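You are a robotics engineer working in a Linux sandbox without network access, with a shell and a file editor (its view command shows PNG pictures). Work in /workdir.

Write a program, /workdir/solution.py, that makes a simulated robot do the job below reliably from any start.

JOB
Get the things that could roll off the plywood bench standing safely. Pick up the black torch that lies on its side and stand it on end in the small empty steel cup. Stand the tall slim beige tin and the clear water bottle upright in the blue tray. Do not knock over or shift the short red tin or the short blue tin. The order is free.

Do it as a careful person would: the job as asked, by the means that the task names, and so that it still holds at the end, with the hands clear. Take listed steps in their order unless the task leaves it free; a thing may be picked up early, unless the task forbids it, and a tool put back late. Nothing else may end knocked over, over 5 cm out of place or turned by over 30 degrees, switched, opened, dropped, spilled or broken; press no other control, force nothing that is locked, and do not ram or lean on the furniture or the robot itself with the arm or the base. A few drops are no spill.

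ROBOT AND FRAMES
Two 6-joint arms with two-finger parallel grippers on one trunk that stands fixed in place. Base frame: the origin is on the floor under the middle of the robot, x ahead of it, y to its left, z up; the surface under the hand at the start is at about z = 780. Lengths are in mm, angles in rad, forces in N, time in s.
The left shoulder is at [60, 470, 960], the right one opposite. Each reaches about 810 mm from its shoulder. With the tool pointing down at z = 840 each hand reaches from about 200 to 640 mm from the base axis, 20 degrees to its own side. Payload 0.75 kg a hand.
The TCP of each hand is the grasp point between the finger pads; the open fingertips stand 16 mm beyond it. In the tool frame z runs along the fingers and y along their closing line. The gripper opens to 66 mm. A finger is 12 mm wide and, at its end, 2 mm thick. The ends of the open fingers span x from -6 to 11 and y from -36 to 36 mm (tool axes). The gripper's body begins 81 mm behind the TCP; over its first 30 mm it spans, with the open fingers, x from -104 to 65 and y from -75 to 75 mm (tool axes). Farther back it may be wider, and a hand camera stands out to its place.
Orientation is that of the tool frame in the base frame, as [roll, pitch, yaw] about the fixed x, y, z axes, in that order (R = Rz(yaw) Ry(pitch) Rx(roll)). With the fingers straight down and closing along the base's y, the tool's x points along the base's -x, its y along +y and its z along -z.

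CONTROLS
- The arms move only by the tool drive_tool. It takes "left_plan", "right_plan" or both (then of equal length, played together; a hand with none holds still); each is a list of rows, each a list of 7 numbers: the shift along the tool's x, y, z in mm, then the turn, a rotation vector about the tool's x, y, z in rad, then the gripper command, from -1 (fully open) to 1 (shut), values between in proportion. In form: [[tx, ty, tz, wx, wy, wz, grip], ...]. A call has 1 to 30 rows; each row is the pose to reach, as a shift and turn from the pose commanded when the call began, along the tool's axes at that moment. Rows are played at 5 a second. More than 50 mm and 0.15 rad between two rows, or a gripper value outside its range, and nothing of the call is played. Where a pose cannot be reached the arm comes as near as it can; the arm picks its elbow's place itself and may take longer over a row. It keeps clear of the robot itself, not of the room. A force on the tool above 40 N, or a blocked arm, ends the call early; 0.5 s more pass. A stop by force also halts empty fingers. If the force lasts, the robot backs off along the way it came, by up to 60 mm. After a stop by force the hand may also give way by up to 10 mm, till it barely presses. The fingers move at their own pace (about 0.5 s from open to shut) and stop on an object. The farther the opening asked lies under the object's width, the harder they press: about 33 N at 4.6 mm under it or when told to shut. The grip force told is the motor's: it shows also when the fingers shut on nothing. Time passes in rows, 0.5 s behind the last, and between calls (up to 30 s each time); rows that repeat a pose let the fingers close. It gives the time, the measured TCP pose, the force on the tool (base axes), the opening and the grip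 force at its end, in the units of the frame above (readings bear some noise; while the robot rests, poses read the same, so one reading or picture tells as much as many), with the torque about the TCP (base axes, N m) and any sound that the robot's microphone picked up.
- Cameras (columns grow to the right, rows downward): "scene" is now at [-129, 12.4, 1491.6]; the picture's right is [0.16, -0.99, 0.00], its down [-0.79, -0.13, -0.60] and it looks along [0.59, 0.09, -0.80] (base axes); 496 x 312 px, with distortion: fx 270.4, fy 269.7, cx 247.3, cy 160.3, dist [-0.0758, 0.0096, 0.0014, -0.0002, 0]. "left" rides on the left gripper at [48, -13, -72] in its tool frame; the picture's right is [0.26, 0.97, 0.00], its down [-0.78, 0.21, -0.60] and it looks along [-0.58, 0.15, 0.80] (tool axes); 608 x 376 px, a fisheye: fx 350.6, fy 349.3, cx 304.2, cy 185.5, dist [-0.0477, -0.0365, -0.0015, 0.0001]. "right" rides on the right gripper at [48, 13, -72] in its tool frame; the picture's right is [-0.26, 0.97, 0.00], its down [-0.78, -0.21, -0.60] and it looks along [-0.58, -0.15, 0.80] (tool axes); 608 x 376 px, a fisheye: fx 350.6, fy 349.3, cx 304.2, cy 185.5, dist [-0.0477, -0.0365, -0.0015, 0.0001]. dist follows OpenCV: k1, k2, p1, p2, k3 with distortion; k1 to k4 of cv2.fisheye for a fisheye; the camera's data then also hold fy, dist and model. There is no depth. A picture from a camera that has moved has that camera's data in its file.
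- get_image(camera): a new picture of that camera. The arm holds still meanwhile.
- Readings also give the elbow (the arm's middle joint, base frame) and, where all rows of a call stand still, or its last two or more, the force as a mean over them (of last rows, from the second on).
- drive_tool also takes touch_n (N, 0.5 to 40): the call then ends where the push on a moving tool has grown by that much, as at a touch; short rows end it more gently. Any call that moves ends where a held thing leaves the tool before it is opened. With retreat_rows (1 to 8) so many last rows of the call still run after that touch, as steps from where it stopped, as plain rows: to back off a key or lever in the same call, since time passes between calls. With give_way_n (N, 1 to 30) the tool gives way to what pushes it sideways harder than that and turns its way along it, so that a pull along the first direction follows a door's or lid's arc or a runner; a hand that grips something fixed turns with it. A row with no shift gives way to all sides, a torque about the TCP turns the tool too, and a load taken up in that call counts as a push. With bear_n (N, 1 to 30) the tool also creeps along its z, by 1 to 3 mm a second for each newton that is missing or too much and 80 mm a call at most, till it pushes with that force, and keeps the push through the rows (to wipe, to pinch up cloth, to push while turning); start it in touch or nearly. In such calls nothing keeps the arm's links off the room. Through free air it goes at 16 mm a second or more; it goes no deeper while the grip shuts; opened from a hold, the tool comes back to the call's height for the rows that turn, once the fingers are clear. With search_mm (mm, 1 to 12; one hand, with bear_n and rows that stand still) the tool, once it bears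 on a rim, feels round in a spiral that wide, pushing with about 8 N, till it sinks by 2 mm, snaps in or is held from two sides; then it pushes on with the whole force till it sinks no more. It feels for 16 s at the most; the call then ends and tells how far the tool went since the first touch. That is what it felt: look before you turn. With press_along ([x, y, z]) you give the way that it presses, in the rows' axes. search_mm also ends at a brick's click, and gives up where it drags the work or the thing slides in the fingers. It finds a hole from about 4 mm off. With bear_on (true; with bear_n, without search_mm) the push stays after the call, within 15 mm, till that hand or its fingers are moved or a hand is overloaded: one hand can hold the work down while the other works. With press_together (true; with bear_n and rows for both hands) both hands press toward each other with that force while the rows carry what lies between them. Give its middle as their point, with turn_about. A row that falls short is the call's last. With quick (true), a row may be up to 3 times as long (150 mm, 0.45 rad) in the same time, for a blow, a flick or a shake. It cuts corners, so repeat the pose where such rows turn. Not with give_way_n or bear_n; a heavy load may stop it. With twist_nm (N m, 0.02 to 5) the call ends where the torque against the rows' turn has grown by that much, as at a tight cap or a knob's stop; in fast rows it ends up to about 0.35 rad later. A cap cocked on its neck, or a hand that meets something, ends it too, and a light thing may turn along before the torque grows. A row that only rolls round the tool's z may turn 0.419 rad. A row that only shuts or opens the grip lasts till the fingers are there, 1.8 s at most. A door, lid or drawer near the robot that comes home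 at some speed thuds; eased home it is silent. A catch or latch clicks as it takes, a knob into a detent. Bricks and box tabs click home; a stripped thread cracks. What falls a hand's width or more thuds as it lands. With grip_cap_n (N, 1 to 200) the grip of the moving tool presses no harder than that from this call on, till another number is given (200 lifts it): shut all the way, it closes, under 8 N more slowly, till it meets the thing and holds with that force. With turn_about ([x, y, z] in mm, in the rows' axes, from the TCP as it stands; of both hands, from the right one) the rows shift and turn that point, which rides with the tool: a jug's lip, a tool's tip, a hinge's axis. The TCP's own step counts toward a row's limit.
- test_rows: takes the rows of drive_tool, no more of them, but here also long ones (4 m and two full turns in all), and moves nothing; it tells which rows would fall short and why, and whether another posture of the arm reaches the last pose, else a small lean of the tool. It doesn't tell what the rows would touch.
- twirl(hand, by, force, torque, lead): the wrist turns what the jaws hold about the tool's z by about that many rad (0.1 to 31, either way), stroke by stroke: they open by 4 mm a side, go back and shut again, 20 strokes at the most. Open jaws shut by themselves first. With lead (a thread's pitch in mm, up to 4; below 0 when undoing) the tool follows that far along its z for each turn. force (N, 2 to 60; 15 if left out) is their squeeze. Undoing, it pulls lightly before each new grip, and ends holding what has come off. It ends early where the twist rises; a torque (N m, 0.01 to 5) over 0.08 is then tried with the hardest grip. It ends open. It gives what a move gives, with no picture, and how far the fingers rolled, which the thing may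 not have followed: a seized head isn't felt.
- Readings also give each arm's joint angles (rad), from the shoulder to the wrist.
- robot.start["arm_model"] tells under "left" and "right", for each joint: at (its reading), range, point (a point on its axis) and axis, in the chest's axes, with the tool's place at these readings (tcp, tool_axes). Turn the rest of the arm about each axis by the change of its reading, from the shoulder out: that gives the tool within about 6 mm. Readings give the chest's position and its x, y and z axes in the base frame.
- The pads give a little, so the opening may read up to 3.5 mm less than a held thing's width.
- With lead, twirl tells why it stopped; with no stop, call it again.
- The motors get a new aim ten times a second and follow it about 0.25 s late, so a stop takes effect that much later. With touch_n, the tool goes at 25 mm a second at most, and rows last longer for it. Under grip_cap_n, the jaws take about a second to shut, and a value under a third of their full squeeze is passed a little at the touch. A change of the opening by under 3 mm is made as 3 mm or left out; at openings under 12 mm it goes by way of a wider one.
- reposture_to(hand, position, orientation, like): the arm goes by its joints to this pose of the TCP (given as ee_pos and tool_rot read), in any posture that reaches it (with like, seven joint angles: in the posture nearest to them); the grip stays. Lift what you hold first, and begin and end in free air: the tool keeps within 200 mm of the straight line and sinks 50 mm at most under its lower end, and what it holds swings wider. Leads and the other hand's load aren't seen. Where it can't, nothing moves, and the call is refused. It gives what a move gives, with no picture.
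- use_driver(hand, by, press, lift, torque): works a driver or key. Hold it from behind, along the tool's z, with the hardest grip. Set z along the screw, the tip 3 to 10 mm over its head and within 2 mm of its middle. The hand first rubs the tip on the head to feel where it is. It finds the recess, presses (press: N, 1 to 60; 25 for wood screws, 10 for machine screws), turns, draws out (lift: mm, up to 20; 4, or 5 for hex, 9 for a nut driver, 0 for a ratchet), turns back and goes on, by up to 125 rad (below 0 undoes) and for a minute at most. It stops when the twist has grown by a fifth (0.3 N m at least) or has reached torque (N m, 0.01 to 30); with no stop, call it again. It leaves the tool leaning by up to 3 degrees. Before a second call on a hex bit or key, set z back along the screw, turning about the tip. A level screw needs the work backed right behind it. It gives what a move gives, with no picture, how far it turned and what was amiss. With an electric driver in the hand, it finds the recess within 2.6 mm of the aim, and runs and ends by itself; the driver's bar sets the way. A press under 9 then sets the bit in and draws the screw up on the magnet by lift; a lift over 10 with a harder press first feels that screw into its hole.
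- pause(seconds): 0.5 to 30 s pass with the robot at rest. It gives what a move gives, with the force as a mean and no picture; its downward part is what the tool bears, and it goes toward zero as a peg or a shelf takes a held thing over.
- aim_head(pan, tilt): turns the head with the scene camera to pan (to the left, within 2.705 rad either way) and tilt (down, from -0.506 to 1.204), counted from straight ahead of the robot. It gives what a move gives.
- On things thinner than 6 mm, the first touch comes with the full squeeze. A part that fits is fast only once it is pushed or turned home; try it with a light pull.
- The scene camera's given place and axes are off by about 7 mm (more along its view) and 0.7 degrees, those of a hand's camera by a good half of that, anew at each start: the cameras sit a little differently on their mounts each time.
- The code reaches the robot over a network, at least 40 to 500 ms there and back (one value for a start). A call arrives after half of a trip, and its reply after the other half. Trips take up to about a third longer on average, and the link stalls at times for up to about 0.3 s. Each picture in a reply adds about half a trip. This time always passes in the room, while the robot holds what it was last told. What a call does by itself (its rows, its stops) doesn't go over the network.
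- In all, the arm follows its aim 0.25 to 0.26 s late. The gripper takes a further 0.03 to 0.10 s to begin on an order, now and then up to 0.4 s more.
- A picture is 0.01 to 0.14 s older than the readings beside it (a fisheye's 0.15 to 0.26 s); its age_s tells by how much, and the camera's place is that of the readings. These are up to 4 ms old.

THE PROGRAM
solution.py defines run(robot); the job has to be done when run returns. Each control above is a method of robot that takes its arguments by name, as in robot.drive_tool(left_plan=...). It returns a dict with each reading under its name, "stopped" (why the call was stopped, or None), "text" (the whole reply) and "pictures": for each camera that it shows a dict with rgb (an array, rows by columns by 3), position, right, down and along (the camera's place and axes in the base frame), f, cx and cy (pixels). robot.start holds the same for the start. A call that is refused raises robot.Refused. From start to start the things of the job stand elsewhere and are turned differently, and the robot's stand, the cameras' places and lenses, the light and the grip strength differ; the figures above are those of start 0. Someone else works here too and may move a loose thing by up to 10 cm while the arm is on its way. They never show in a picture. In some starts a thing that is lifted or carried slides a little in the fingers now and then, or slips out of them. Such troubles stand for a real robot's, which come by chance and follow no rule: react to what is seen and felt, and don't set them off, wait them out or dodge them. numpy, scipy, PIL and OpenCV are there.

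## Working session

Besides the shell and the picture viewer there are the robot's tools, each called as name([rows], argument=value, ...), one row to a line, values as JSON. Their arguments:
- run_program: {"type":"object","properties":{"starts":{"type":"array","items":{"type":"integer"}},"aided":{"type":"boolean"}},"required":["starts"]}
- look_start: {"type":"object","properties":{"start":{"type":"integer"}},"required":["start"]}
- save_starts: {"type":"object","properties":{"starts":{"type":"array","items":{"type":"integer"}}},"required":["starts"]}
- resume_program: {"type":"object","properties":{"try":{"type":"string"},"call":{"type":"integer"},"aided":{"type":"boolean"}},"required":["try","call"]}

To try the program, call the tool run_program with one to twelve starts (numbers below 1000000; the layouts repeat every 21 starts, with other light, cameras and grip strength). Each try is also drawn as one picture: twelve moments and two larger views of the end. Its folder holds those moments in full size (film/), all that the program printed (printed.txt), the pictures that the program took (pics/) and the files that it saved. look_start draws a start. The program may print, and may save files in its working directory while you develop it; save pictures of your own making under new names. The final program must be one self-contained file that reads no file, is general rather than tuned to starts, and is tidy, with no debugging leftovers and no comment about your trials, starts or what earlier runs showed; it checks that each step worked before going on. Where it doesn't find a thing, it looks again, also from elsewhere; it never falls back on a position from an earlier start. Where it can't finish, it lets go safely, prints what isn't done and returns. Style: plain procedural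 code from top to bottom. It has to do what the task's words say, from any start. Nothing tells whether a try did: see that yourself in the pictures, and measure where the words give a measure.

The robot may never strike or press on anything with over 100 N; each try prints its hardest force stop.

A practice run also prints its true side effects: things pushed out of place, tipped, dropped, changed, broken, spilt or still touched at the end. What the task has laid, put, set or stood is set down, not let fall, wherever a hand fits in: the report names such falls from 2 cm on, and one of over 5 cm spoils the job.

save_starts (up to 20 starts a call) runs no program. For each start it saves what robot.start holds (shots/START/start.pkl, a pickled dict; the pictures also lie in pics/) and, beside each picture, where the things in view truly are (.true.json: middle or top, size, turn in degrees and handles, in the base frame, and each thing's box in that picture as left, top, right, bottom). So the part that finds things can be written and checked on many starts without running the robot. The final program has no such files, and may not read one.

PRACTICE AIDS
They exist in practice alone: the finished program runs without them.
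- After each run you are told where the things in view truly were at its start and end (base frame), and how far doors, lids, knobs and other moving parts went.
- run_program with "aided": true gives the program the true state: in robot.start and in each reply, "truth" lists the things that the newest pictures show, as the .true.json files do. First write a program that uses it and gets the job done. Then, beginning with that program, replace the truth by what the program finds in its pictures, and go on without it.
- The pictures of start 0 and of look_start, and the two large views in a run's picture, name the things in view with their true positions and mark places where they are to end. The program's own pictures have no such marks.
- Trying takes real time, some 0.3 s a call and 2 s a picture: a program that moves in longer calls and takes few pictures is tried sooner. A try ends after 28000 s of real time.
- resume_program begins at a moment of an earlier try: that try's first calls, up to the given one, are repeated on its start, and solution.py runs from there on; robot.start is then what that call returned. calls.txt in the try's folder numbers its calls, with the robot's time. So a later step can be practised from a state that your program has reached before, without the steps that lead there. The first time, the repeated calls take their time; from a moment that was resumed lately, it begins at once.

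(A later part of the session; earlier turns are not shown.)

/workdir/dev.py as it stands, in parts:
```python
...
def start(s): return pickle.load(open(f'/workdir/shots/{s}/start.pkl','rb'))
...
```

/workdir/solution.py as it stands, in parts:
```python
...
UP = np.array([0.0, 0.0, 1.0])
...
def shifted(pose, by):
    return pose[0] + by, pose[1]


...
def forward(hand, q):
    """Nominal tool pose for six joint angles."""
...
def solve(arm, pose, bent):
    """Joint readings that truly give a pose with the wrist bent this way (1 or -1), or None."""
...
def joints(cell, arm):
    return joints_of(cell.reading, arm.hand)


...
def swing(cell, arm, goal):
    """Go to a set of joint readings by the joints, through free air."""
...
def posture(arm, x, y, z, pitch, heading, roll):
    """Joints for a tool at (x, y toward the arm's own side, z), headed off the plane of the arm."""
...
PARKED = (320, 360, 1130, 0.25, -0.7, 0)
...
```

run_program(starts=[100,101,102,103,104,105,106,107,108,109], aided=false)

```text
start 100: the program ran to its end; ended at 167 s after 152 calls; force stops 0; side effects: none; picture: runs/012_start100/film.png
truly, at the start (base frame, mm): torch middle [264.0, 146.0, 802.0], turned 84.0 degrees; counting cup middle [389.0, 113.0, 815.0], turned -4.0 degrees; flux tin middle [315.0, 1.0, 865.0], turned -165.0 degrees; blue tray middle [640.0, -70.0, 797.0], turned -90.0 degrees; water bottle middle [435.0, -261.0, 881.0], turned -96.0 degrees; paste tin middle [710.0, -70.0, 818.0], turned -180.0 degrees; lid middle [435.0, -261.0, 980.0], turned -96.0 degrees; tips tin middle [480.0, 250.0, 805.0], turned -180.0 degrees; greasy nozzle middle [544.0, 149.0, 800.0], turned -164.0 degrees; greasy nozzle middle [547.0, 202.0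, 800.0], turned -66.0 degrees; greasy nozzle middle [543.0, 251.0, 800.0], turned -58.0 degrees; greasy nozzle middle [588.0, 151.0, 800.0], turned -2.0 degrees; greasy nozzle middle [588.0, 197.0, 800.0], turned 119.0 degrees; greasy nozzle middle [587.0, 249.0, 800.0], turned 70.0 degrees; ultrasonic cleaner power switch middle [659.0, 135.0, 830.0], turned to 0.0 degrees (shut 0.0, open 90.0)
truly, at the end (base frame, mm): torch middle [264.0, 146.0, 802.0], turned 84.0 degrees; counting cup middle [389.0, 113.0, 815.0], turned -4.0 degrees; flux tin middle [558.0, -114.0, 868.0], turned 179.0 degrees; blue tray middle [640.0, -70.0, 797.0], turned -90.0 degrees; water bottle middle [565.0, -28.0, 884.0], turned -57.0 degrees; paste tin middle [710.0, -70.0, 818.0], turned 180.0 degrees; lid middle [565.0, -28.0, 983.0], turned -57.0 degrees; greasy nozzle middle [544.0, 149.0, 800.0], turned -164.0 degrees; ultrasonic cleaner power switch middle [659.0, 135.0, 830.0], turned to 0.0 degrees (shut 0.0, open 90.0); greasy nozzle middle [588.0, 151.0, 800.0], turned -2.0 degrees; red tray middle [610.0, -250.0, 797.0], turned -90.0 degrees; greasy nozzle middle [547.0, 202.0, 800.0], turned -66.0 degrees; greasy nozzle middle [588.0, 197.0, 800.0], turned 119.0 degrees; tips tin middle [480.0, 250.0, 805.0], turned -180.0 degrees; greasy nozzle middle [543.0, 251.0, 800.0], turned -58.0 degrees; greasy nozzle middle [587.0, 249.0, 800.0], turned 70.0 degrees
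truly, parts that move: ultrasonic cleaner power switch turns from 0 (shut) to 90 (open) degrees: 0 at the start, 0 to 0 on the way, 0 at the end; ultrasonic cleaner lid turns from 0 (shut) to 105 (open) degrees: -0 at the start, -0 to -0 on the way, -0 at the end
Giving up: it found no way there; nothing moved.
Not done: the bottle does not stand in the tray.
Not done: the torch does not stand in the cup.

start 101: the program ran to its end; ended at 288 s after 208 calls; force stops 0; side effects: none; picture: runs/012_start101/film.png
truly, at the start (base frame, mm): torch middle [259.0, 116.0, 802.0], turned 99.0 degrees; counting cup middle [480.0, 100.0, 815.0], turned -180.0 degrees; flux tin middle [476.0, -137.0, 865.0], turned 18.0 degrees; blue tray middle [640.0, -70.0, 797.0], turned -90.0 degrees; water bottle middle [326.0, -108.0, 881.0], turned 52.0 degrees; paste tin middle [710.0, -70.0, 818.0], turned -180.0 degrees; lid middle [326.0, -108.0, 980.0], turned 52.0 degrees; tips tin middle [480.0, 250.0, 805.0], turned -180.0 degrees; greasy nozzle middle [544.0, 149.0, 800.0], turned -164.0 degrees; greasy nozzle middle [547.0, 202.0, 800.0], turned -66.0 degrees; greasy nozzle middle [543.0, 251.0, 800.0], turned -58.0 degrees; greasy nozzle middle [588.0, 151.0, 800.0], turned -2.0 degrees; greasy nozzle middle [588.0, 197.0, 800.0], turned 119.0 degrees; greasy nozzle middle [587.0, 249.0, 800.0], turned 70.0 degrees; ultrasonic cleaner power switch middle [659.0, 135.0, 830.0], turned to 0.0 degrees (shut 0.0, open 90.0); red tray middle [610.0, -250.0, 797.0], turned -90.0 degrees
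truly, at the end (base frame, mm): torch middle [479.0, 99.0, 866.0], turned 46.0 degrees; counting cup middle [480.0, 100.0, 815.0], turned 180.0 degrees; flux tin middle [558.0, -115.0, 868.0], turned -2.0 degrees; blue tray middle [640.0, -70.0, 797.0], turned -90.0 degrees; water bottle middle [567.0, -34.0, 884.0], turned 86.0 degrees; paste tin middle [710.0, -70.0, 818.0], turned -180.0 degrees; tips tin middle [480.0, 250.0, 805.0], turned -180.0 degrees; greasy nozzle middle [543.0, 251.0, 800.0], turned -58.0 degrees; magnetised punch middle [570.0, 422.0, 802.0], turned -83.0 degrees; lid middle [567.0, -34.0, 983.0], turned 86.0 degrees; magnetised punch middle [564.0, 479.0, 802.0], turned -25.0 degrees; greasy nozzle middle [547.0, 202.0, 800.0], turned -66.0 degrees
truly, parts that move: ultrasonic cleaner power switch turns from 0 (shut) to 90 (open) degrees: 0 at the start, 0 to 0 on the way, 0 at the end; ultrasonic cleaner lid turns from 0 (shut) to 105 (open) degrees: -0 at the start, -0 to -0 on the way, -0 at the end
Done: the torch stands in the cup, and the tin and the bottle stand in the tray.

start 102: the program ran to its end; ended at 274 s after 236 calls; force stops 0; side effects: none; picture: runs/012_start102/film.png
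truly, at the start (base frame, mm): torch middle [298.0, 181.0, 802.0], turned -129.0 degrees; counting cup middle [456.0, -21.0, 815.0], turned 180.0 degrees; flux tin middle [427.0, -133.0, 865.0], turned 84.0 degrees; blue tray middle [640.0, -70.0, 797.0], turned -90.0 degrees; water bottle middle [342.0, -81.0, 881.0], turned -93.0 degrees; paste tin middle [710.0, -70.0, 818.0], turned 180.0 degrees; lid middle [342.0, -81.0, 980.0], turned -93.0 degrees; tips tin middle [480.0, 250.0, 805.0], turned 180.0 degrees; greasy nozzle middle [545.0, 149.0, 800.0], turned -164.0 degrees; greasy nozzle middle [547.0, 202.0, 800.0], turned -66.0 degrees; greasy nozzle middle [543.0, 251.0, 800.0], turned -58.0 degrees; greasy nozzle middle [588.0, 151.0, 800.0], turned -2.0 degrees; greasy nozzle middle [588.0, 197.0, 800.0], turned 119.0 degrees
truly, at the end (base frame, mm): torch middle [459.0, -25.0, 866.0], turned 106.0 degrees; counting cup middle [456.0, -21.0, 815.0], turned 180.0 degrees; flux tin middle [560.0, -114.0, 868.0], turned 58.0 degrees; blue tray middle [640.0, -70.0, 797.0], turned -90.0 degrees; water bottle middle [571.0, -34.0, 884.0], turned -170.0 degrees; paste tin middle [710.0, -70.0, 818.0], turned 180.0 degrees; tips tin middle [480.0, 250.0, 805.0], turned 180.0 degrees; greasy nozzle middle [543.0, 251.0, 800.0], turned -58.0 degrees; magnetised punch middle [570.0, 422.0, 802.0], turned -83.0 degrees; magnetised punch middle [564.0, 478.0, 802.0], turned -25.0 degrees; greasy nozzle middle [547.0, 202.0, 800.0], turned -66.0 degrees; lid middle [571.0, -34.0, 983.0], turned -170.0 degrees; greasy nozzle middle [588.0, 249.0, 800.0], turned 70.0 degrees
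truly, parts that move: ultrasonic cleaner power switch turns from 0 (shut) to 90 (open) degrees: 0 at the start, 0 to 0 on the way, 0 at the end; ultrasonic cleaner lid turns from 0 (shut) to 105 (open) degrees: -0 at the start, -0 to -0 on the way, -0 at the end
Checking the load: the left arm was stopped: stopped in row 8 (left hand): the held thing left the tool; the commanded pose is now the measured one.
Starting over: the torch has slipped out of the fingers.
Done: the torch stands in the cup, and the tin and the bottle stand in the tray.

start 103: the program ran to its end; ended at 286 s after 212 calls; force stops 0; side effects: none; picture: runs/012_start103/film.png
truly, at the start (base frame, mm): torch middle [277.0, 0.0, 802.0], turned 145.0 degrees; counting cup middle [446.0, 70.0, 815.0], turned -50.0 degrees; flux tin middle [339.0, -126.0, 865.0], turned 138.0 degrees; blue tray middle [640.0, -120.0, 797.0], turned -90.0 degrees; water bottle middle [426.0, -160.0, 881.0], turned -107.0 degrees; paste tin middle [710.0, -120.0, 818.0], turned 180.0 degrees; lid middle [426.0, -160.0, 980.0], turned -107.0 degrees; tips tin middle [480.0, 200.0, 805.0], turned 180.0 degrees; greasy nozzle middle [545.0, 99.0, 800.0], turned -164.0 degrees; greasy nozzle middle [547.0, 152.0, 800.0], turned -66.0 degrees; greasy nozzle middle [543.0, 201.0, 800.0], turned -58.0 degrees; greasy nozzle middle [588.0, 101.0, 800.0], turned -2.0 degrees; greasy nozzle middle [588.0, 147.0, 800.0], turned 119.0 degrees; greasy nozzle middle [588.0, 199.0, 800.0], turned 70.0 degrees; ultrasonic cleaner power switch middle [659.0, 85.0, 830.0], turned to 0.0 degrees (shut 0.0, open 90.0); magnetised punch middle [570.0, 372.0, 802.0], turned -83.0 degrees
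truly, at the end (base frame, mm): torch middle [445.0, 67.0, 866.0], turned 33.0 degrees; counting cup middle [446.0, 70.0, 815.0], turned -50.0 degrees; flux tin middle [554.0, -76.0, 868.0], turned 178.0 degrees; blue tray middle [640.0, -120.0, 797.0], turned -90.0 degrees; water bottle middle [569.0, -157.0, 884.0], turned -148.0 degrees; paste tin middle [710.0, -120.0, 818.0], turned 180.0 degrees; lid middle [569.0, -157.0, 983.0], turned -148.0 degrees; tips tin middle [480.0, 200.0, 805.0], turned 180.0 degrees; magnetised punch middle [570.0, 372.0, 802.0], turned -83.0 degrees; magnetised punch middle [564.0, 428.0, 802.0], turned -25.0 degrees; greasy nozzle middle [543.0, 201.0, 800.0], turned -58.0 degrees; magnetised punch middle [615.0, 372.0, 802.0], turned 171.0 degrees
truly, parts that move: ultrasonic cleaner power switch turns from 0 (shut) to 90 (open) degrees: 0 at the start, 0 to 0 on the way, 0 at the end; ultrasonic cleaner lid turns from 0 (shut) to 105 (open) degrees: -0 at the start, -0 to -0 on the way, -0 at the end
Done: the torch stands in the cup, and the tin and the bottle stand in the tray.

start 104: the program ran to its end; ended at 226 s after 210 calls; force stops 0; side effects: none; picture: runs/012_start104/film.png
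truly, at the start (base frame, mm): torch middle [334.0, 125.0, 802.0], turned 140.0 degrees; counting cup middle [480.0, 100.0, 815.0], turned -180.0 degrees; flux tin middle [479.0, -16.0, 865.0], turned -112.0 degrees; blue tray middle [640.0, -70.0, 797.0], turned -90.0 degrees; water bottle middle [441.0, -201.0, 881.0], turned -143.0 degrees; paste tin middle [710.0, -70.0, 818.0], turned -180.0 degrees; lid middle [441.0, -201.0, 980.0], turned -143.0 degrees; red tray middle [610.0, -250.0, 797.0], turned -90.0 degrees; tips tin middle [480.0, 250.0, 805.0], turned -180.0 degrees; greasy nozzle middle [544.0, 149.0, 800.0], turned -164.0 degrees; greasy nozzle middle [547.0, 202.0, 800.0], turned -66.0 degrees; greasy nozzle middle [543.0, 251.0, 800.0], turned -58.0 degrees; shop rag middle [612.0, -460.0, 781.0], its own corners [[659.0, -355.0, 781.0], [658.0, -357.0, 783.0], [668.0, -556.0, 783.0], [671.0, -555.0, 781.0]], 52% lying open; greasy nozzle middle [588.0, 151.0, 800.0], turned -2.0 degrees
truly, at the end (base frame, mm): torch middle [482.0, 100.0, 866.0], turned 33.0 degrees; counting cup middle [480.0, 100.0, 815.0], turned -180.0 degrees; flux tin middle [556.0, -20.0, 868.0], turned -98.0 degrees; blue tray middle [640.0, -70.0, 797.0], turned -90.0 degrees; water bottle middle [595.0, -105.0, 884.0], turned -86.0 degrees; paste tin middle [710.0, -70.0, 818.0], turned 180.0 degrees; tips tin middle [480.0, 250.0, 805.0], turned -180.0 degrees; lid middle [595.0, -105.0, 983.0], turned -86.0 degrees; greasy nozzle middle [543.0, 251.0, 800.0], turned -58.0 degrees; magnetised punch middle [570.0, 422.0, 802.0], turned -83.0 degrees; magnetised punch middle [564.0, 479.0, 802.0], turned -25.0 degrees; greasy nozzle middle [547.0, 202.0, 800.0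], turned -66.0 degrees; greasy nozzle middle [587.0, 249.0, 800.0], turned 70.0 degrees
truly, parts that move: ultrasonic cleaner power switch turns from 0 (shut) to 90 (open) degrees: 0 at the start, 0 to 0 on the way, 0 at the end; ultrasonic cleaner lid turns from 0 (shut) to 105 (open) degrees: -0 at the start, -0 to -0 on the way, -0 at the end
Done: the torch stands in the cup, and the tin and the bottle stand in the tray.

start 105: the program ran to its end; ended at 242 s after 213 calls; force stops 0; side effects: none; picture: runs/012_start105/film.png
truly, at the start (base frame, mm): torch middle [340.0, 217.0, 802.0], turned -57.0 degrees; counting cup middle [480.0, 100.0, 815.0], turned 180.0 degrees; flux tin middle [405.0, -13.0, 865.0], turned 133.0 degrees; blue tray middle [640.0, -70.0, 797.0], turned -90.0 degrees; water bottle middle [383.0, -263.0, 881.0], turned 79.0 degrees; paste tin middle [710.0, -70.0, 818.0], turned 180.0 degrees; lid middle [383.0, -263.0, 980.0], turned 79.0 degrees; tips tin middle [480.0, 250.0, 805.0], turned 180.0 degrees; greasy nozzle middle [545.0, 149.0, 800.0], turned -164.0 degrees; greasy nozzle middle [547.0, 202.0, 800.0], turned -66.0 degrees; greasy nozzle middle [588.0, 151.0, 800.0], turned -2.0 degrees; greasy nozzle middle [543.0, 251.0, 800.0], turned -58.0 degrees; greasy nozzle middle [588.0, 197.0, 800.0], turned 119.0 degrees; greasy nozzle middle [588.0, 249.0, 800.0], turned 70.0 degrees; ultrasonic cleaner power switch middle [659.0, 135.0, 830.0], turned to 0.0 degrees (shut 0.0, open 90.0); red tray middle [610.0, -250.0, 797.0], turned -90.0 degrees
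truly, at the end (base frame, mm): torch middle [480.0, 97.0, 866.0], turned 20.0 degrees; counting cup middle [480.0, 100.0, 815.0], turned 180.0 degrees; flux tin middle [560.0, -116.0, 868.0], turned 117.0 degrees; blue tray middle [640.0, -70.0, 797.0], turned -90.0 degrees; water bottle middle [568.0, -34.0, 884.0], turned 114.0 degrees; paste tin middle [710.0, -70.0, 818.0], turned 180.0 degrees; tips tin middle [480.0, 250.0, 805.0], turned 180.0 degrees; greasy nozzle middle [543.0, 251.0, 800.0], turned -58.0 degrees; magnetised punch middle [570.0, 422.0, 802.0], turned -83.0 degrees; lid middle [568.0, -34.0, 983.0], turned 114.0 degrees; magnetised punch middle [564.0, 478.0, 802.0], turned -25.0 degrees; greasy nozzle middle [547.0, 202.0, 800.0], turned -66.0 degrees; greasy nozzle middle [588.0, 249.0, 800.0], turned 70.0 degrees
truly, parts that move: ultrasonic cleaner power switch turns from 0 (shut) to 90 (open) degrees: 0 at the start, 0 to 0 on the way, 0 at the end; ultrasonic cleaner lid turns from 0 (shut) to 105 (open) degrees: -0 at the start, -0 to -0 on the way, -0 at the end
Starting over: the torch is no longer where it was.
Done: the torch stands in the cup, and the tin and the bottle stand in the tray.

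start 106: the program ran to its end; ended at 236 s after 208 calls; force stops 0; side effects: none; picture: runs/012_start106/film.png
truly, at the start (base frame, mm): torch middle [274.0, 44.0, 802.0], turned -92.0 degrees; counting cup middle [388.0, 181.0, 815.0], turned -92.0 degrees; flux tin middle [388.0, 7.0, 865.0], turned -27.0 degrees; blue tray middle [640.0, -70.0, 797.0], turned -90.0 degrees; water bottle middle [313.0, -228.0, 881.0], turned -102.0 degrees; paste tin middle [710.0, -70.0, 818.0], turned -180.0 degrees; lid middle [313.0, -228.0, 980.0], turned -102.0 degrees; tips tin middle [480.0, 250.0, 805.0], turned -180.0 degrees; greasy nozzle middle [544.0, 149.0, 800.0], turned -164.0 degrees; greasy nozzle middle [547.0, 202.0, 800.0], turned -66.0 degrees; red tray middle [610.0, -250.0, 797.0], turned -90.0 degrees; greasy nozzle middle [543.0, 251.0, 800.0], turned -58.0 degrees; greasy nozzle middle [588.0, 151.0, 800.0], turned -2.0 degrees; greasy nozzle middle [588.0, 197.0, 800.0], turned 119.0 degrees
truly, at the end (base frame, mm): torch middle [388.0, 181.0, 866.0], turned -87.0 degrees; counting cup middle [388.0, 181.0, 815.0], turned -91.0 degrees; flux tin middle [555.0, -116.0, 868.0], turned -48.0 degrees; blue tray middle [640.0, -70.0, 797.0], turned -90.0 degrees; water bottle middle [566.0, -34.0, 884.0], turned -74.0 degrees; paste tin middle [710.0, -70.0, 818.0], turned 180.0 degrees; tips tin middle [480.0, 250.0, 805.0], turned -180.0 degrees; greasy nozzle middle [543.0, 251.0, 800.0], turned -58.0 degrees; magnetised punch middle [570.0, 422.0, 802.0], turned -83.0 degrees; magnetised punch middle [564.0, 479.0, 802.0], turned -25.0 degrees; lid middle [566.0, -34.0, 983.0], turned -74.0 degrees; greasy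 nozzle middle [547.0, 202.0, 800.0], turned -66.0 degrees; greasy nozzle middle [587.0, 249.0, 800.0], turned 70.0 degrees
truly, parts that move: ultrasonic cleaner power switch turns from 0 (shut) to 90 (open) degrees: 0 at the start, 0 to 0 on the way, 0 at the end; ultrasonic cleaner lid turns from 0 (shut) to 105 (open) degrees: -0 at the start, -0 to -0 on the way, -0 at the end
Done: the torch stands in the cup, and the tin and the bottle stand in the tray.

start 107: the program ran to its end; ended at 246 s after 222 calls; force stops 0; side effects: none; picture: runs/012_start107/film.png
truly, at the start (base frame, mm): torch middle [330.0, 12.0, 802.0], turned -154.0 degrees; counting cup middle [480.0, 50.0, 815.0], turned -180.0 degrees; flux tin middle [475.0, -58.0, 865.0], turned -148.0 degrees; blue tray middle [640.0, -120.0, 797.0], turned -90.0 degrees; water bottle middle [334.0, -312.0, 881.0], turned -158.0 degrees; paste tin middle [710.0, -120.0, 818.0], turned -180.0 degrees; lid middle [334.0, -312.0, 980.0], turned -158.0 degrees; tips tin middle [480.0, 200.0, 805.0], turned -180.0 degrees; red tray middle [610.0, -300.0, 797.0], turned -90.0 degrees; greasy nozzle middle [544.0, 99.0, 800.0], turned -164.0 degrees; greasy nozzle middle [547.0, 152.0, 800.0], turned -66.0 degrees; greasy nozzle middle [543.0, 201.0, 800.0], turned -58.0 degrees; greasy nozzle middle [588.0, 101.0, 800.0], turned -2.0 degrees; greasy nozzle middle [588.0, 147.0, 800.0], turned 119.0 degrees; greasy nozzle middle [587.0, 199.0, 800.0], turned 70.0 degrees; ultrasonic cleaner power switch middle [659.0, 85.0, 830.0], turned to 0.0 degrees (shut 0.0, open 90.0)
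truly, at the end (base frame, mm): torch middle [480.0, 49.0, 866.0], turned 16.0 degrees; counting cup middle [480.0, 50.0, 815.0], turned 180.0 degrees; flux tin middle [558.0, -70.0, 868.0], turned -149.0 degrees; blue tray middle [640.0, -120.0, 797.0], turned -90.0 degrees; water bottle middle [596.0, -155.0, 884.0], turned -120.0 degrees; paste tin middle [710.0, -120.0, 818.0], turned 180.0 degrees; lid middle [596.0, -155.0, 983.0], turned -120.0 degrees; tips tin middle [480.0, 200.0, 805.0], turned -180.0 degrees; magnetised punch middle [570.0, 372.0, 802.0], turned -83.0 degrees; magnetised punch middle [564.0, 429.0, 802.0], turned -25.0 degrees; greasy nozzle middle [543.0, 201.0, 800.0], turned -58.0 degrees; magnetised punch middle [615.0, 372.0, 802.0], turned 171.0 degrees
truly, parts that move: ultrasonic cleaner power switch turns from 0 (shut) to 90 (open) degrees: 0 at the start, 0 to 0 on the way, 0 at the end; ultrasonic cleaner lid turns from 0 (shut) to 105 (open) degrees: -0 at the start, -0 to -0 on the way, -0 at the end
Starting over: it found no way there; nothing moved.
Done: the torch stands in the cup, and the tin and the bottle stand in the tray.

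start 108: the program ran to its end; ended at 288 s after 203 calls; force stops 0; side effects: none; picture: runs/012_start108/film.png
truly, at the start (base frame, mm): torch middle [370.0, 146.0, 802.0], turned -101.0 degrees; counting cup middle [480.0, 100.0, 815.0], turned -180.0 degrees; flux tin middle [451.0, 8.0, 865.0], turned -28.0 degrees; blue tray middle [640.0, -70.0, 797.0], turned -90.0 degrees; water bottle middle [420.0, -299.0, 881.0], turned 158.0 degrees; paste tin middle [710.0, -70.0, 818.0], turned -180.0 degrees; lid middle [420.0, -299.0, 980.0], turned 158.0 degrees; tips tin middle [480.0, 250.0, 805.0], turned -180.0 degrees; red tray middle [610.0, -250.0, 797.0], turned -90.0 degrees; greasy nozzle middle [547.0, 202.0, 800.0], turned -66.0 degrees; greasy nozzle middle [543.0, 251.0, 800.0], turned -58.0 degrees; greasy nozzle middle [588.0, 151.0, 800.0], turned -2.0 degrees; greasy nozzle middle [588.0, 197.0, 800.0], turned 119.0 degrees
truly, at the end (base frame, mm): torch middle [481.0, 100.0, 866.0], turned -1.0 degrees; counting cup middle [480.0, 100.0, 815.0], turned 180.0 degrees; flux tin middle [588.0, -118.0, 868.0], turned -43.0 degrees; blue tray middle [640.0, -70.0, 797.0], turned -90.0 degrees; water bottle middle [570.0, -34.0, 884.0], turned -158.0 degrees; paste tin middle [710.0, -70.0, 818.0], turned 180.0 degrees; tips tin middle [480.0, 250.0, 805.0], turned -180.0 degrees; greasy nozzle middle [543.0, 251.0, 800.0], turned -58.0 degrees; magnetised punch middle [570.0, 422.0, 802.0], turned -83.0 degrees; magnetised punch middle [564.0, 479.0, 802.0], turned -25.0 degrees; lid middle [570.0, -34.0, 983.0], turned -158.0 degrees; greasy nozzle middle [547.0, 202.0, 800.0], turned -66.0 degrees
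truly, parts that move: ultrasonic cleaner power switch turns from 0 (shut) to 90 (open) degrees: 0 at the start, 0 to 0 on the way, 0 at the end; ultrasonic cleaner lid turns from 0 (shut) to 105 (open) degrees: -0 at the start, -0 to -0 on the way, -0 at the end
Done: the torch stands in the cup, and the tin and the bottle stand in the tray.

start 109: the program ran to its end; ended at 255 s after 203 calls; force stops 0; side effects: none; picture: runs/012_start109/film.png
truly, at the start (base frame, mm): torch middle [307.0, 184.0, 802.0], turned -29.0 degrees; counting cup middle [435.0, -23.0, 815.0], turned -7.0 degrees; flux tin middle [320.0, -9.0, 865.0], turned 75.0 degrees; blue tray middle [628.0, -74.0, 797.0], turned -89.0 degrees; water bottle middle [415.0, -228.0, 881.0], turned -15.0 degrees; paste tin middle [698.0, -72.0, 818.0], turned -179.0 degrees; lid middle [415.0, -228.0, 980.0], turned -15.0 degrees; tips tin middle [480.0, 250.0, 805.0], turned 180.0 degrees; greasy nozzle middle [545.0, 149.0, 800.0], turned -164.0 degrees; greasy nozzle middle [547.0, 202.0, 800.0], turned -66.0 degrees; greasy nozzle middle [543.0, 251.0, 800.0], turned -58.0 degrees; greasy nozzle middle [588.0, 151.0, 800.0], turned -2.0 degrees; greasy nozzle middle [588.0, 197.0, 800.0], turned 119.0 degrees; greasy nozzle middle [588.0, 249.0, 800.0], turned 70.0 degrees; ultrasonic cleaner power switch middle [659.0, 135.0, 830.0], turned to 0.0 degrees (shut 0.0, open 90.0)
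truly, at the end (base frame, mm): torch middle [437.0, -23.0, 866.0], turned -74.0 degrees; counting cup middle [435.0, -23.0, 815.0], turned -7.0 degrees; flux tin middle [543.0, -33.0, 868.0], turned 137.0 degrees; blue tray middle [628.0, -74.0, 797.0], turned -89.0 degrees; water bottle middle [557.0, -113.0, 884.0], turned 11.0 degrees; paste tin middle [698.0, -72.0, 818.0], turned -179.0 degrees; lid middle [557.0, -113.0, 983.0], turned 11.0 degrees; tips tin middle [480.0, 250.0, 805.0], turned 180.0 degrees; greasy nozzle middle [543.0, 251.0, 800.0], turned -58.0 degrees; magnetised punch middle [570.0, 422.0, 802.0], turned -83.0 degrees; magnetised punch middle [564.0, 478.0, 802.0], turned -25.0 degrees; greasy nozzle middle [547.0, 202.0, 800.0], turned -66.0 degrees; greasy nozzle middle [588.0, 249.0, 800.0], turned 70.0 degrees
truly, parts that move: ultrasonic cleaner power switch turns from 0 (shut) to 90 (open) degrees: 0 at the start, 0 to 0 on the way, 0 at the end; ultrasonic cleaner lid turns from 0 (shut) to 105 (open) degrees: -0 at the start, -0 to -0 on the way, -0 at the end
Done: the torch stands in the cup, and the tin and the bottle stand in the tray.
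```

```bash
cd /workdir && ls runs/012_start100 && tail -14 runs/012_start100/calls.txt | cut -c1-420; echo; grep -n -i -B4 -A4 "refus" runs/012_start107/calls.txt | cut -c1-420; grep -l -i "refus" runs/*/calls.txt
```

```text
calls.txt
film
film.png
pics
printed.txt
solution.py
138 154.2 s pause
139 154.3 s get_image
140 154.4 s get_image
141 154.6 s get_image
142 156.4 s drive_tool
143 158.0 s drive_tool
144 159.3 s drive_tool
145 160.7 s drive_tool
146 161.8 s pause
147 161.8 s get_image
148 161.9 s get_image
149 162.1 s get_image
150 163.9 s drive_tool
151 166.5 s drive_tool
```

View /workdir/runs/012_start100/film.png

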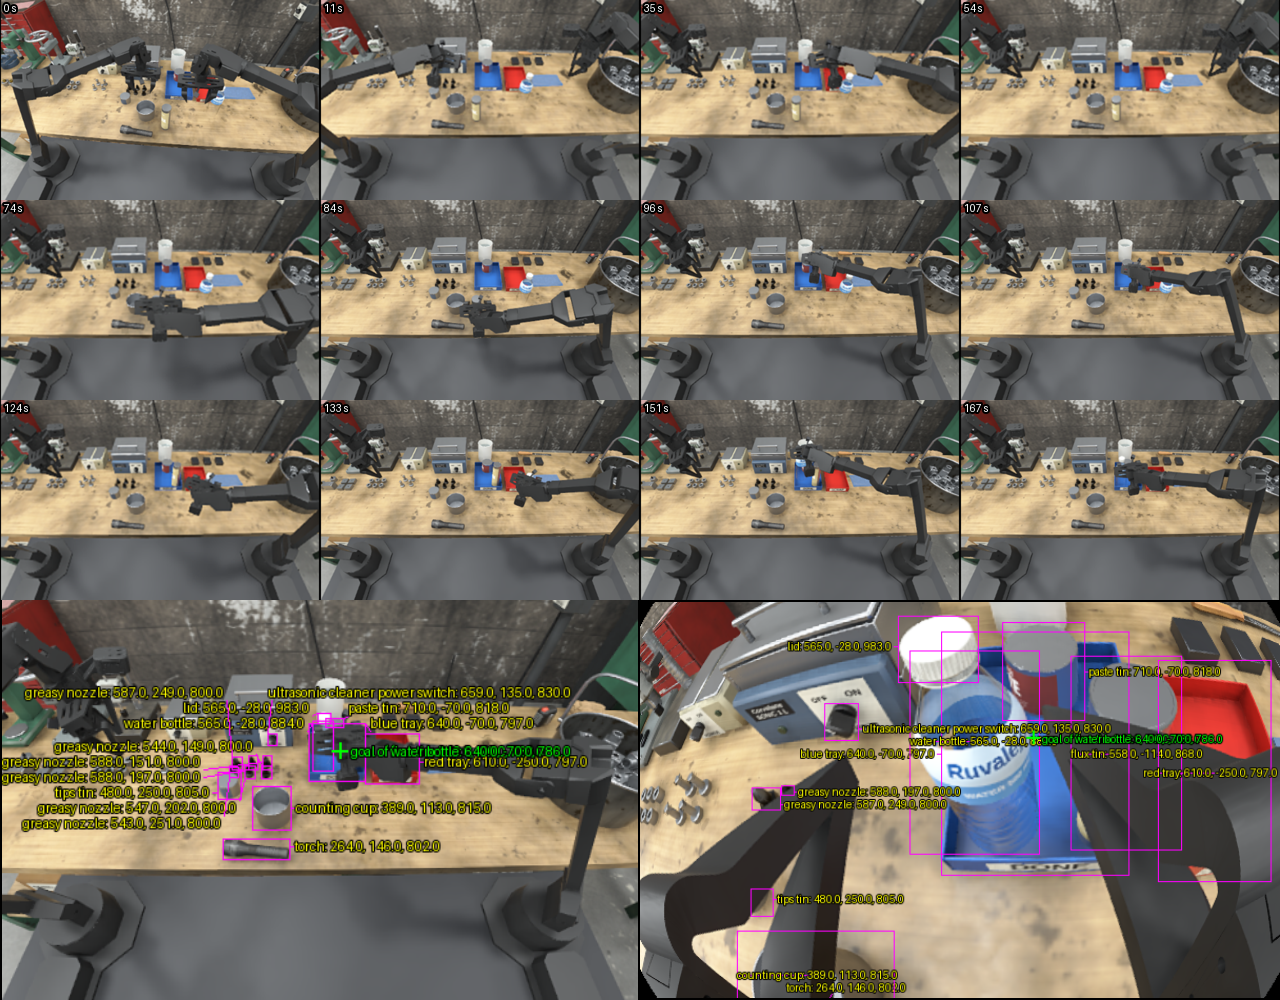

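```bash
cd /workdir && cp solution.py final_v1.py && cp -r src src_v6
python3 - <<'EOF'
t=open('/workdir/final_v1.py').read()
t+='''
def run(robot):
    np.set_printoptions(suppress=True, precision=2, linewidth=150)
    cell = SimpleNamespace(robot=robot, reading=robot.start, things={})
    arm = SimpleNamespace(hand="right", cal=np.zeros(18), way=np.zeros(6), opening=56)
    q, goal = joints(cell, arm), posture(arm, *PARKED)
    print("q", q, "goal", goal)
    P = np.array([forward("right", x)[0] for x in np.linspace(q, goal, 9)])
    print(P)
    for f in (1.0, 0.75, 0.5, 0.25, 0.1):
        try:
            swing(cell, arm, q + f * (goal - q)); print(f, "ok", joints(cell, arm), cell.reading["text"][:300]); break
        except robot.Refused as e:
            print(f, "refused", e)
    try:
        swing(cell, arm, goal); print("rest ok", joints(cell, arm))
    except robot.Refused as e:
        print("rest refused", e)
'''
open('/workdir/solution.py','w').write(t)
EOF
grep -c . runs/012_start107/calls.txt; awk '{print $1,$2,$4}' runs/012_start107/calls.txt | grep -v get_image | tr '\n' ';' | sed 's/drive_tool/D/g; s/reposture_to/R/g; s/pause/p/g'
```

```text
221
1 1.4 aim_head;2 3.5 R;3 5.5 R;5 7.6 R;6 8.7 p;8 10.0 R;9 11.0 p;11 12.6 R;12 13.6 p;14 17.8 R;15 18.9 p;17 20.6 R;18 21.6 p;20 23.6 R;21 24.6 p;23 26.6 R;24 27.6 p;26 29.1 R;27 30.2 p;29 32.3 R;30 33.3 p;32 34.6 R;33 35.7 p;35 37.2 R;36 38.3 p;38 42.5 R;39 43.5 p;41 45.2 R;42 46.3 p;44 48.2 R;45 49.3 p;47 51.2 R;48 52.3 p;50 53.8 R;51 54.9 p;53 62.1 p;57 72.5 D;58 75.1 D;59 76.3 R;60 78.0 D;61 79.1 p;65 87.5 R;66 88.5 p;70 90.8 D;71 91.9 p;75 94.0 D;76 94.7 D;77 95.8 p;81 97.4 D;82 98.4 D;83 99.1 D;84 100.8 D;85 102.7 D;86 103.8 p;90 106.5 D;91 107.6 p;95 109.7 D;96 110.7 p;100 112.7 D;101 114.3 D;102 115.7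 D;103 117.0 D;104 118.1 p;108 120.9 D;109 123.5 D;110 126.0 R;111 127.8 D;112 128.9 p;116 137.1 R;117 138.2 p;121 140.5 D;122 141.6 p;126 143.8 D;127 144.8 D;128 145.8 D;129 146.8 p;133 148.5 D;134 149.4 D;135 150.4 D;136 151.6 D;137 155.3 D;138 156.4 p;142 162.4 D;143 163.4 p;147 165.6 D;148 166.6 p;152 168.8 D;153 170.4 D;154 171.5 D;155 172.9 D;156 174.0 p;160 176.9 D;161 179.5 D;162 182.9 R;163 184.9 D;164 185.9 p;168 193.2 R;169 194.2 p;173 197.2 D;174 198.2 p;178 200.9 D;179 201.7 D;180 202.6 D;181 203.7 p;185 205.9 D;186 206.7 D;187 207.6 D;188 208.7 D;189 211.9 D;190 213.0 p;194 219.4 D;195 220.4 p;199 222.9 D;200 224.0 p;204 226.6 D;205 228.3 D;206 229.9 D;207 231.4 D;208 232.9 D;209 234.0 p;213 237.1 D;214 239.7 D;215 240.6 R;216 243.6 R;217 244.8 D;218 245.9 p;
```

resume_program(try="012_start100", call=151)

```text
start 100: the program ran to its end; ended at 170 s after 2 calls; force stops 0; side effects: none; picture: runs/013_start100/film.png
truly, at the start (base frame, mm): torch middle [264.0, 146.0, 802.0], turned 84.0 degrees; counting cup middle [389.0, 113.0, 815.0], turned -4.0 degrees; flux tin middle [315.0, 1.0, 865.0], turned -165.0 degrees; blue tray middle [640.0, -70.0, 797.0], turned -90.0 degrees; water bottle middle [435.0, -261.0, 881.0], turned -96.0 degrees; paste tin middle [710.0, -70.0, 818.0], turned -180.0 degrees; lid middle [435.0, -261.0, 980.0], turned -96.0 degrees; tips tin middle [480.0, 250.0, 805.0], turned -180.0 degrees; greasy nozzle middle [544.0, 149.0, 800.0], turned -164.0 degrees; greasy nozzle middle [547.0, 202.0, 800.0], turned -66.0 degrees; greasy nozzle middle [543.0, 251.0, 800.0], turned -58.0 degrees; greasy nozzle middle [588.0, 151.0, 800.0], turned -2.0 degrees; greasy nozzle middle [588.0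, 197.0, 800.0], turned 119.0 degrees; greasy nozzle middle [587.0, 249.0, 800.0], turned 70.0 degrees; ultrasonic cleaner power switch middle [659.0, 135.0, 830.0], turned to 0.0 degrees (shut 0.0, open 90.0)
truly, at the end (base frame, mm): torch middle [264.0, 146.0, 802.0], turned 84.0 degrees; counting cup middle [389.0, 113.0, 815.0], turned -4.0 degrees; flux tin middle [558.0, -114.0, 868.0], turned 179.0 degrees; blue tray middle [640.0, -70.0, 797.0], turned -90.0 degrees; water bottle middle [565.0, -28.0, 884.0], turned -57.0 degrees; paste tin middle [710.0, -70.0, 818.0], turned 180.0 degrees; tips tin middle [480.0, 250.0, 805.0], turned -180.0 degrees; greasy nozzle middle [543.0, 251.0, 800.0], turned -58.0 degrees; magnetised punch middle [570.0, 422.0, 802.0], turned -83.0 degrees; magnetised punch middle [564.0, 479.0, 802.0], turned -25.0 degrees; lid middle [565.0, -28.0, 983.0], turned -57.0 degrees; greasy nozzle middle [547.0, 202.0, 800.0], turned -66.0 degrees; greasy nozzle middle [587.0, 249.0, 800.0], turned 70.0 degrees
truly, parts that move: ultrasonic cleaner power switch turns from 0 (shut) to 90 (open) degrees: 0 at the start, 0 to 0 on the way, 0 at the end; ultrasonic cleaner lid turns from 0 (shut) to 105 (open) degrees: -0 at the start, -0 to -0 on the way, -0 at the end
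q [ 0.98  0.42  1.54 -1.26  0.71 -1.54] goal [ 0.27 -0.35  1.72  0.18  1.61 -0.81]
[[ 488.    -57.97 1000.71]
 [ 504.95 -127.22 1024.31]
 [ 505.57 -191.81 1041.71]
 [ 492.24 -247.64 1054.97]
 [ 468.08 -292.21 1066.39]
 [ 436.31 -324.66 1078.16]
 [ 399.77 -345.57 1092.08]
 [ 360.58 -356.61 1109.26]
 [ 320.   -360.   1130.  ]]
1.0 ok [ 0.27 -0.35  1.72  0.18  1.6  -0.81] clock: 168.9
left_ee_pos: [314.7, 362.2, 1132.2]
left_tool_rot: [3.14, 0.255, 2.046]
left_force: [0.9, -0.5, 0.1]
left_ft_torque: [0.0, -0.01, 0.05]
left_gripper_width: 66.0
left_grip_force: 0.0
left_joint angles: [0.267, -0.372, 0.0, 1.726, 0.187, 1.611, -0.805]
left_elbow: [9.0, 484.0, 1261.1]
rig
rest ok [ 0.27 -0.35  1.72  0.19  1.61 -0.81]
```

```bash
cd /workdir && python3 - <<'EOF'
t=open('/workdir/final_v1.py').read()
t+='''
def run(robot):
    np.set_printoptions(suppress=True, precision=2, linewidth=150)
    cell = SimpleNamespace(robot=robot, reading=robot.start, things={})
    arm = SimpleNamespace(hand="right", cal=np.zeros(18), way=np.zeros(6), opening=56)
    q0, goal = joints(cell, arm), posture(arm, *PARKED)
    pose = forward("right", q0)
    print(robot.start["arm_model"]["right"] if "arm_model" in robot.start else "")
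    for dz in (20, 30, 40, 50, 60, 80, 100, 110, 120, 140, 160, 170, 180):
        stop = solve(arm, shifted(pose, UP * dz), q0[4])
        if stop is None:
            print(dz, "none"); continue
        try:
            t = cell.reading["clock"]
            swing(cell, arm, stop); print(dz, stop, "ok %.1f" % (cell.reading["clock"] - t))
            swing(cell, arm, q0)
        except robot.Refused as e:
            print(dz, stop, "refused", e)
'''
open('/workdir/solution.py','w').write(t)
EOF
```

```text
(no output)
```

resume_program(try="012_start100", call=151)

```text
start 100: the program ran to its end; ended at 195 s after 26 calls; force stops 0; side effects: none; picture: runs/014_start100/film.png
truly, at the start (base frame, mm): torch middle [264.0, 146.0, 802.0], turned 84.0 degrees; counting cup middle [389.0, 113.0, 815.0], turned -4.0 degrees; flux tin middle [315.0, 1.0, 865.0], turned -165.0 degrees; blue tray middle [640.0, -70.0, 797.0], turned -90.0 degrees; water bottle middle [435.0, -261.0, 881.0], turned -96.0 degrees; paste tin middle [710.0, -70.0, 818.0], turned -180.0 degrees; lid middle [435.0, -261.0, 980.0], turned -96.0 degrees; tips tin middle [480.0, 250.0, 805.0], turned -180.0 degrees; greasy nozzle middle [544.0, 149.0, 800.0], turned -164.0 degrees; greasy nozzle middle [547.0, 202.0, 800.0], turned -66.0 degrees; greasy nozzle middle [543.0, 251.0, 800.0], turned -58.0 degrees; greasy nozzle middle [588.0, 151.0, 800.0], turned -2.0 degrees; greasy nozzle middle [588.0, 197.0, 800.0], turned 119.0 degrees; greasy nozzle middle [587.0, 249.0, 800.0], turned 70.0 degrees; ultrasonic cleaner power switch middle [659.0, 135.0, 830.0], turned to 0.0 degrees (shut 0.0, open 90.0)
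truly, at the end (base frame, mm): torch middle [264.0, 146.0, 802.0], turned 84.0 degrees; counting cup middle [389.0, 113.0, 815.0], turned -4.0 degrees; flux tin middle [558.0, -114.0, 868.0], turned 179.0 degrees; blue tray middle [640.0, -70.0, 797.0], turned -90.0 degrees; water bottle middle [565.0, -28.0, 884.0], turned -57.0 degrees; paste tin middle [710.0, -70.0, 818.0], turned 180.0 degrees; lid middle [565.0, -28.0, 983.0], turned -57.0 degrees; greasy nozzle middle [544.0, 149.0, 800.0], turned -164.0 degrees; ultrasonic cleaner power switch middle [659.0, 135.0, 830.0], turned to 0.0 degrees (shut 0.0, open 90.0); greasy nozzle middle [588.0, 151.0, 800.0], turned -2.0 degrees; red tray middle [610.0, -250.0, 797.0], turned -90.0 degrees; greasy nozzle middle [547.0, 202.0, 800.0], turned -66.0 degrees; greasy nozzle middle [588.0, 197.0, 800.0], turned 119.0 degrees; tips tin middle [480.0, 250.0, 805.0], turned -180.0 degrees; greasy nozzle middle [543.0, 251.0, 800.0], turned -58.0 degrees; greasy nozzle middle [587.0, 249.0, 800.0], turned 70.0 degrees
truly, parts that move: ultrasonic cleaner power switch turns from 0 (shut) to 90 (open) degrees: 0 at the start, 0 to 0 on the way, 0 at the end; ultrasonic cleaner lid turns from 0 (shut) to 105 (open) degrees: -0 at the start, -0 to -0 on the way, -0 at the end
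{'at': [1.04667, 0.20595, 0.0, 1.28753, 0.00035, 1.65894, 1.04475], 'range': [[-3.05433, 3.05433], [-1.81514, 1.22173], [0.0, 0.0], [0.03491, 3.10669], [-3.05433, 3.05433], [-1.8326, 2.19911], [-3.05433, 3.05433]], 'point': [[60.0, -470.0, -48.1], [60.0, -470.0, 0.0], [60.0, -470.0, 0.0], [119.9, -366.4, 281.5], [219.7, -193.8, 296.9], [269.5, -107.5, 304.6], [268.9, -108.4, 199.9]], 'axis': [[0.0, 0.0, 1.0], [-0.8658, 0.5004, 0.0], [0.0, 0.0, 0.0], [-0.8658, 0.5004, 0.0], [0.4989, 0.8632, 0.0772], [-0.8658, 0.5004, 0.0004], [-0.0058, -0.0092, -0.9999]], 'slides': [False, False, False, False, False, False, False], 'tcp': [268.5, -109.3, 104.9], 'tool_axes': [[-1.0, -0.0011, 0.005], [-0.0012, 1.0, -0.0091], [-0.005, -0.0092, -0.9999]]}
20 [ 0.98  0.4   1.5  -1.2   0.73 -1.62] ok 0.9
30 [ 0.98  0.39  1.49 -1.17  0.74 -1.66] ok 0.9
40 [ 0.98  0.38  1.47 -1.14  0.75 -1.7 ] ok 0.9
50 [ 0.98  0.37  1.45 -1.11  0.76 -1.74] ok 1.0
60 [ 0.98  0.36  1.42 -1.09  0.78 -1.78] ok 1.0
80 [ 0.98  0.35  1.38 -1.03  0.81 -1.85] ok 1.0
100 [ 0.98  0.34  1.32 -0.99  0.84 -1.93] ok 1.2
110 [ 0.98  0.34  1.29 -0.96  0.86 -1.96] ok 1.1
120 [ 0.98  0.34  1.26 -0.94  0.88 -2.  ] ok 1.1
140 [ 0.98  0.34  1.19 -0.9   0.92 -2.06] ok 1.2
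160 [ 0.98  0.34  1.12 -0.86  0.96 -2.13] ok 1.2
170 [ 0.98  0.35  1.08 -0.84  0.99 -2.16] ok 1.3
180 [ 0.98  0.36  1.03 -0.82  1.01 -2.2 ] ok 1.4
```

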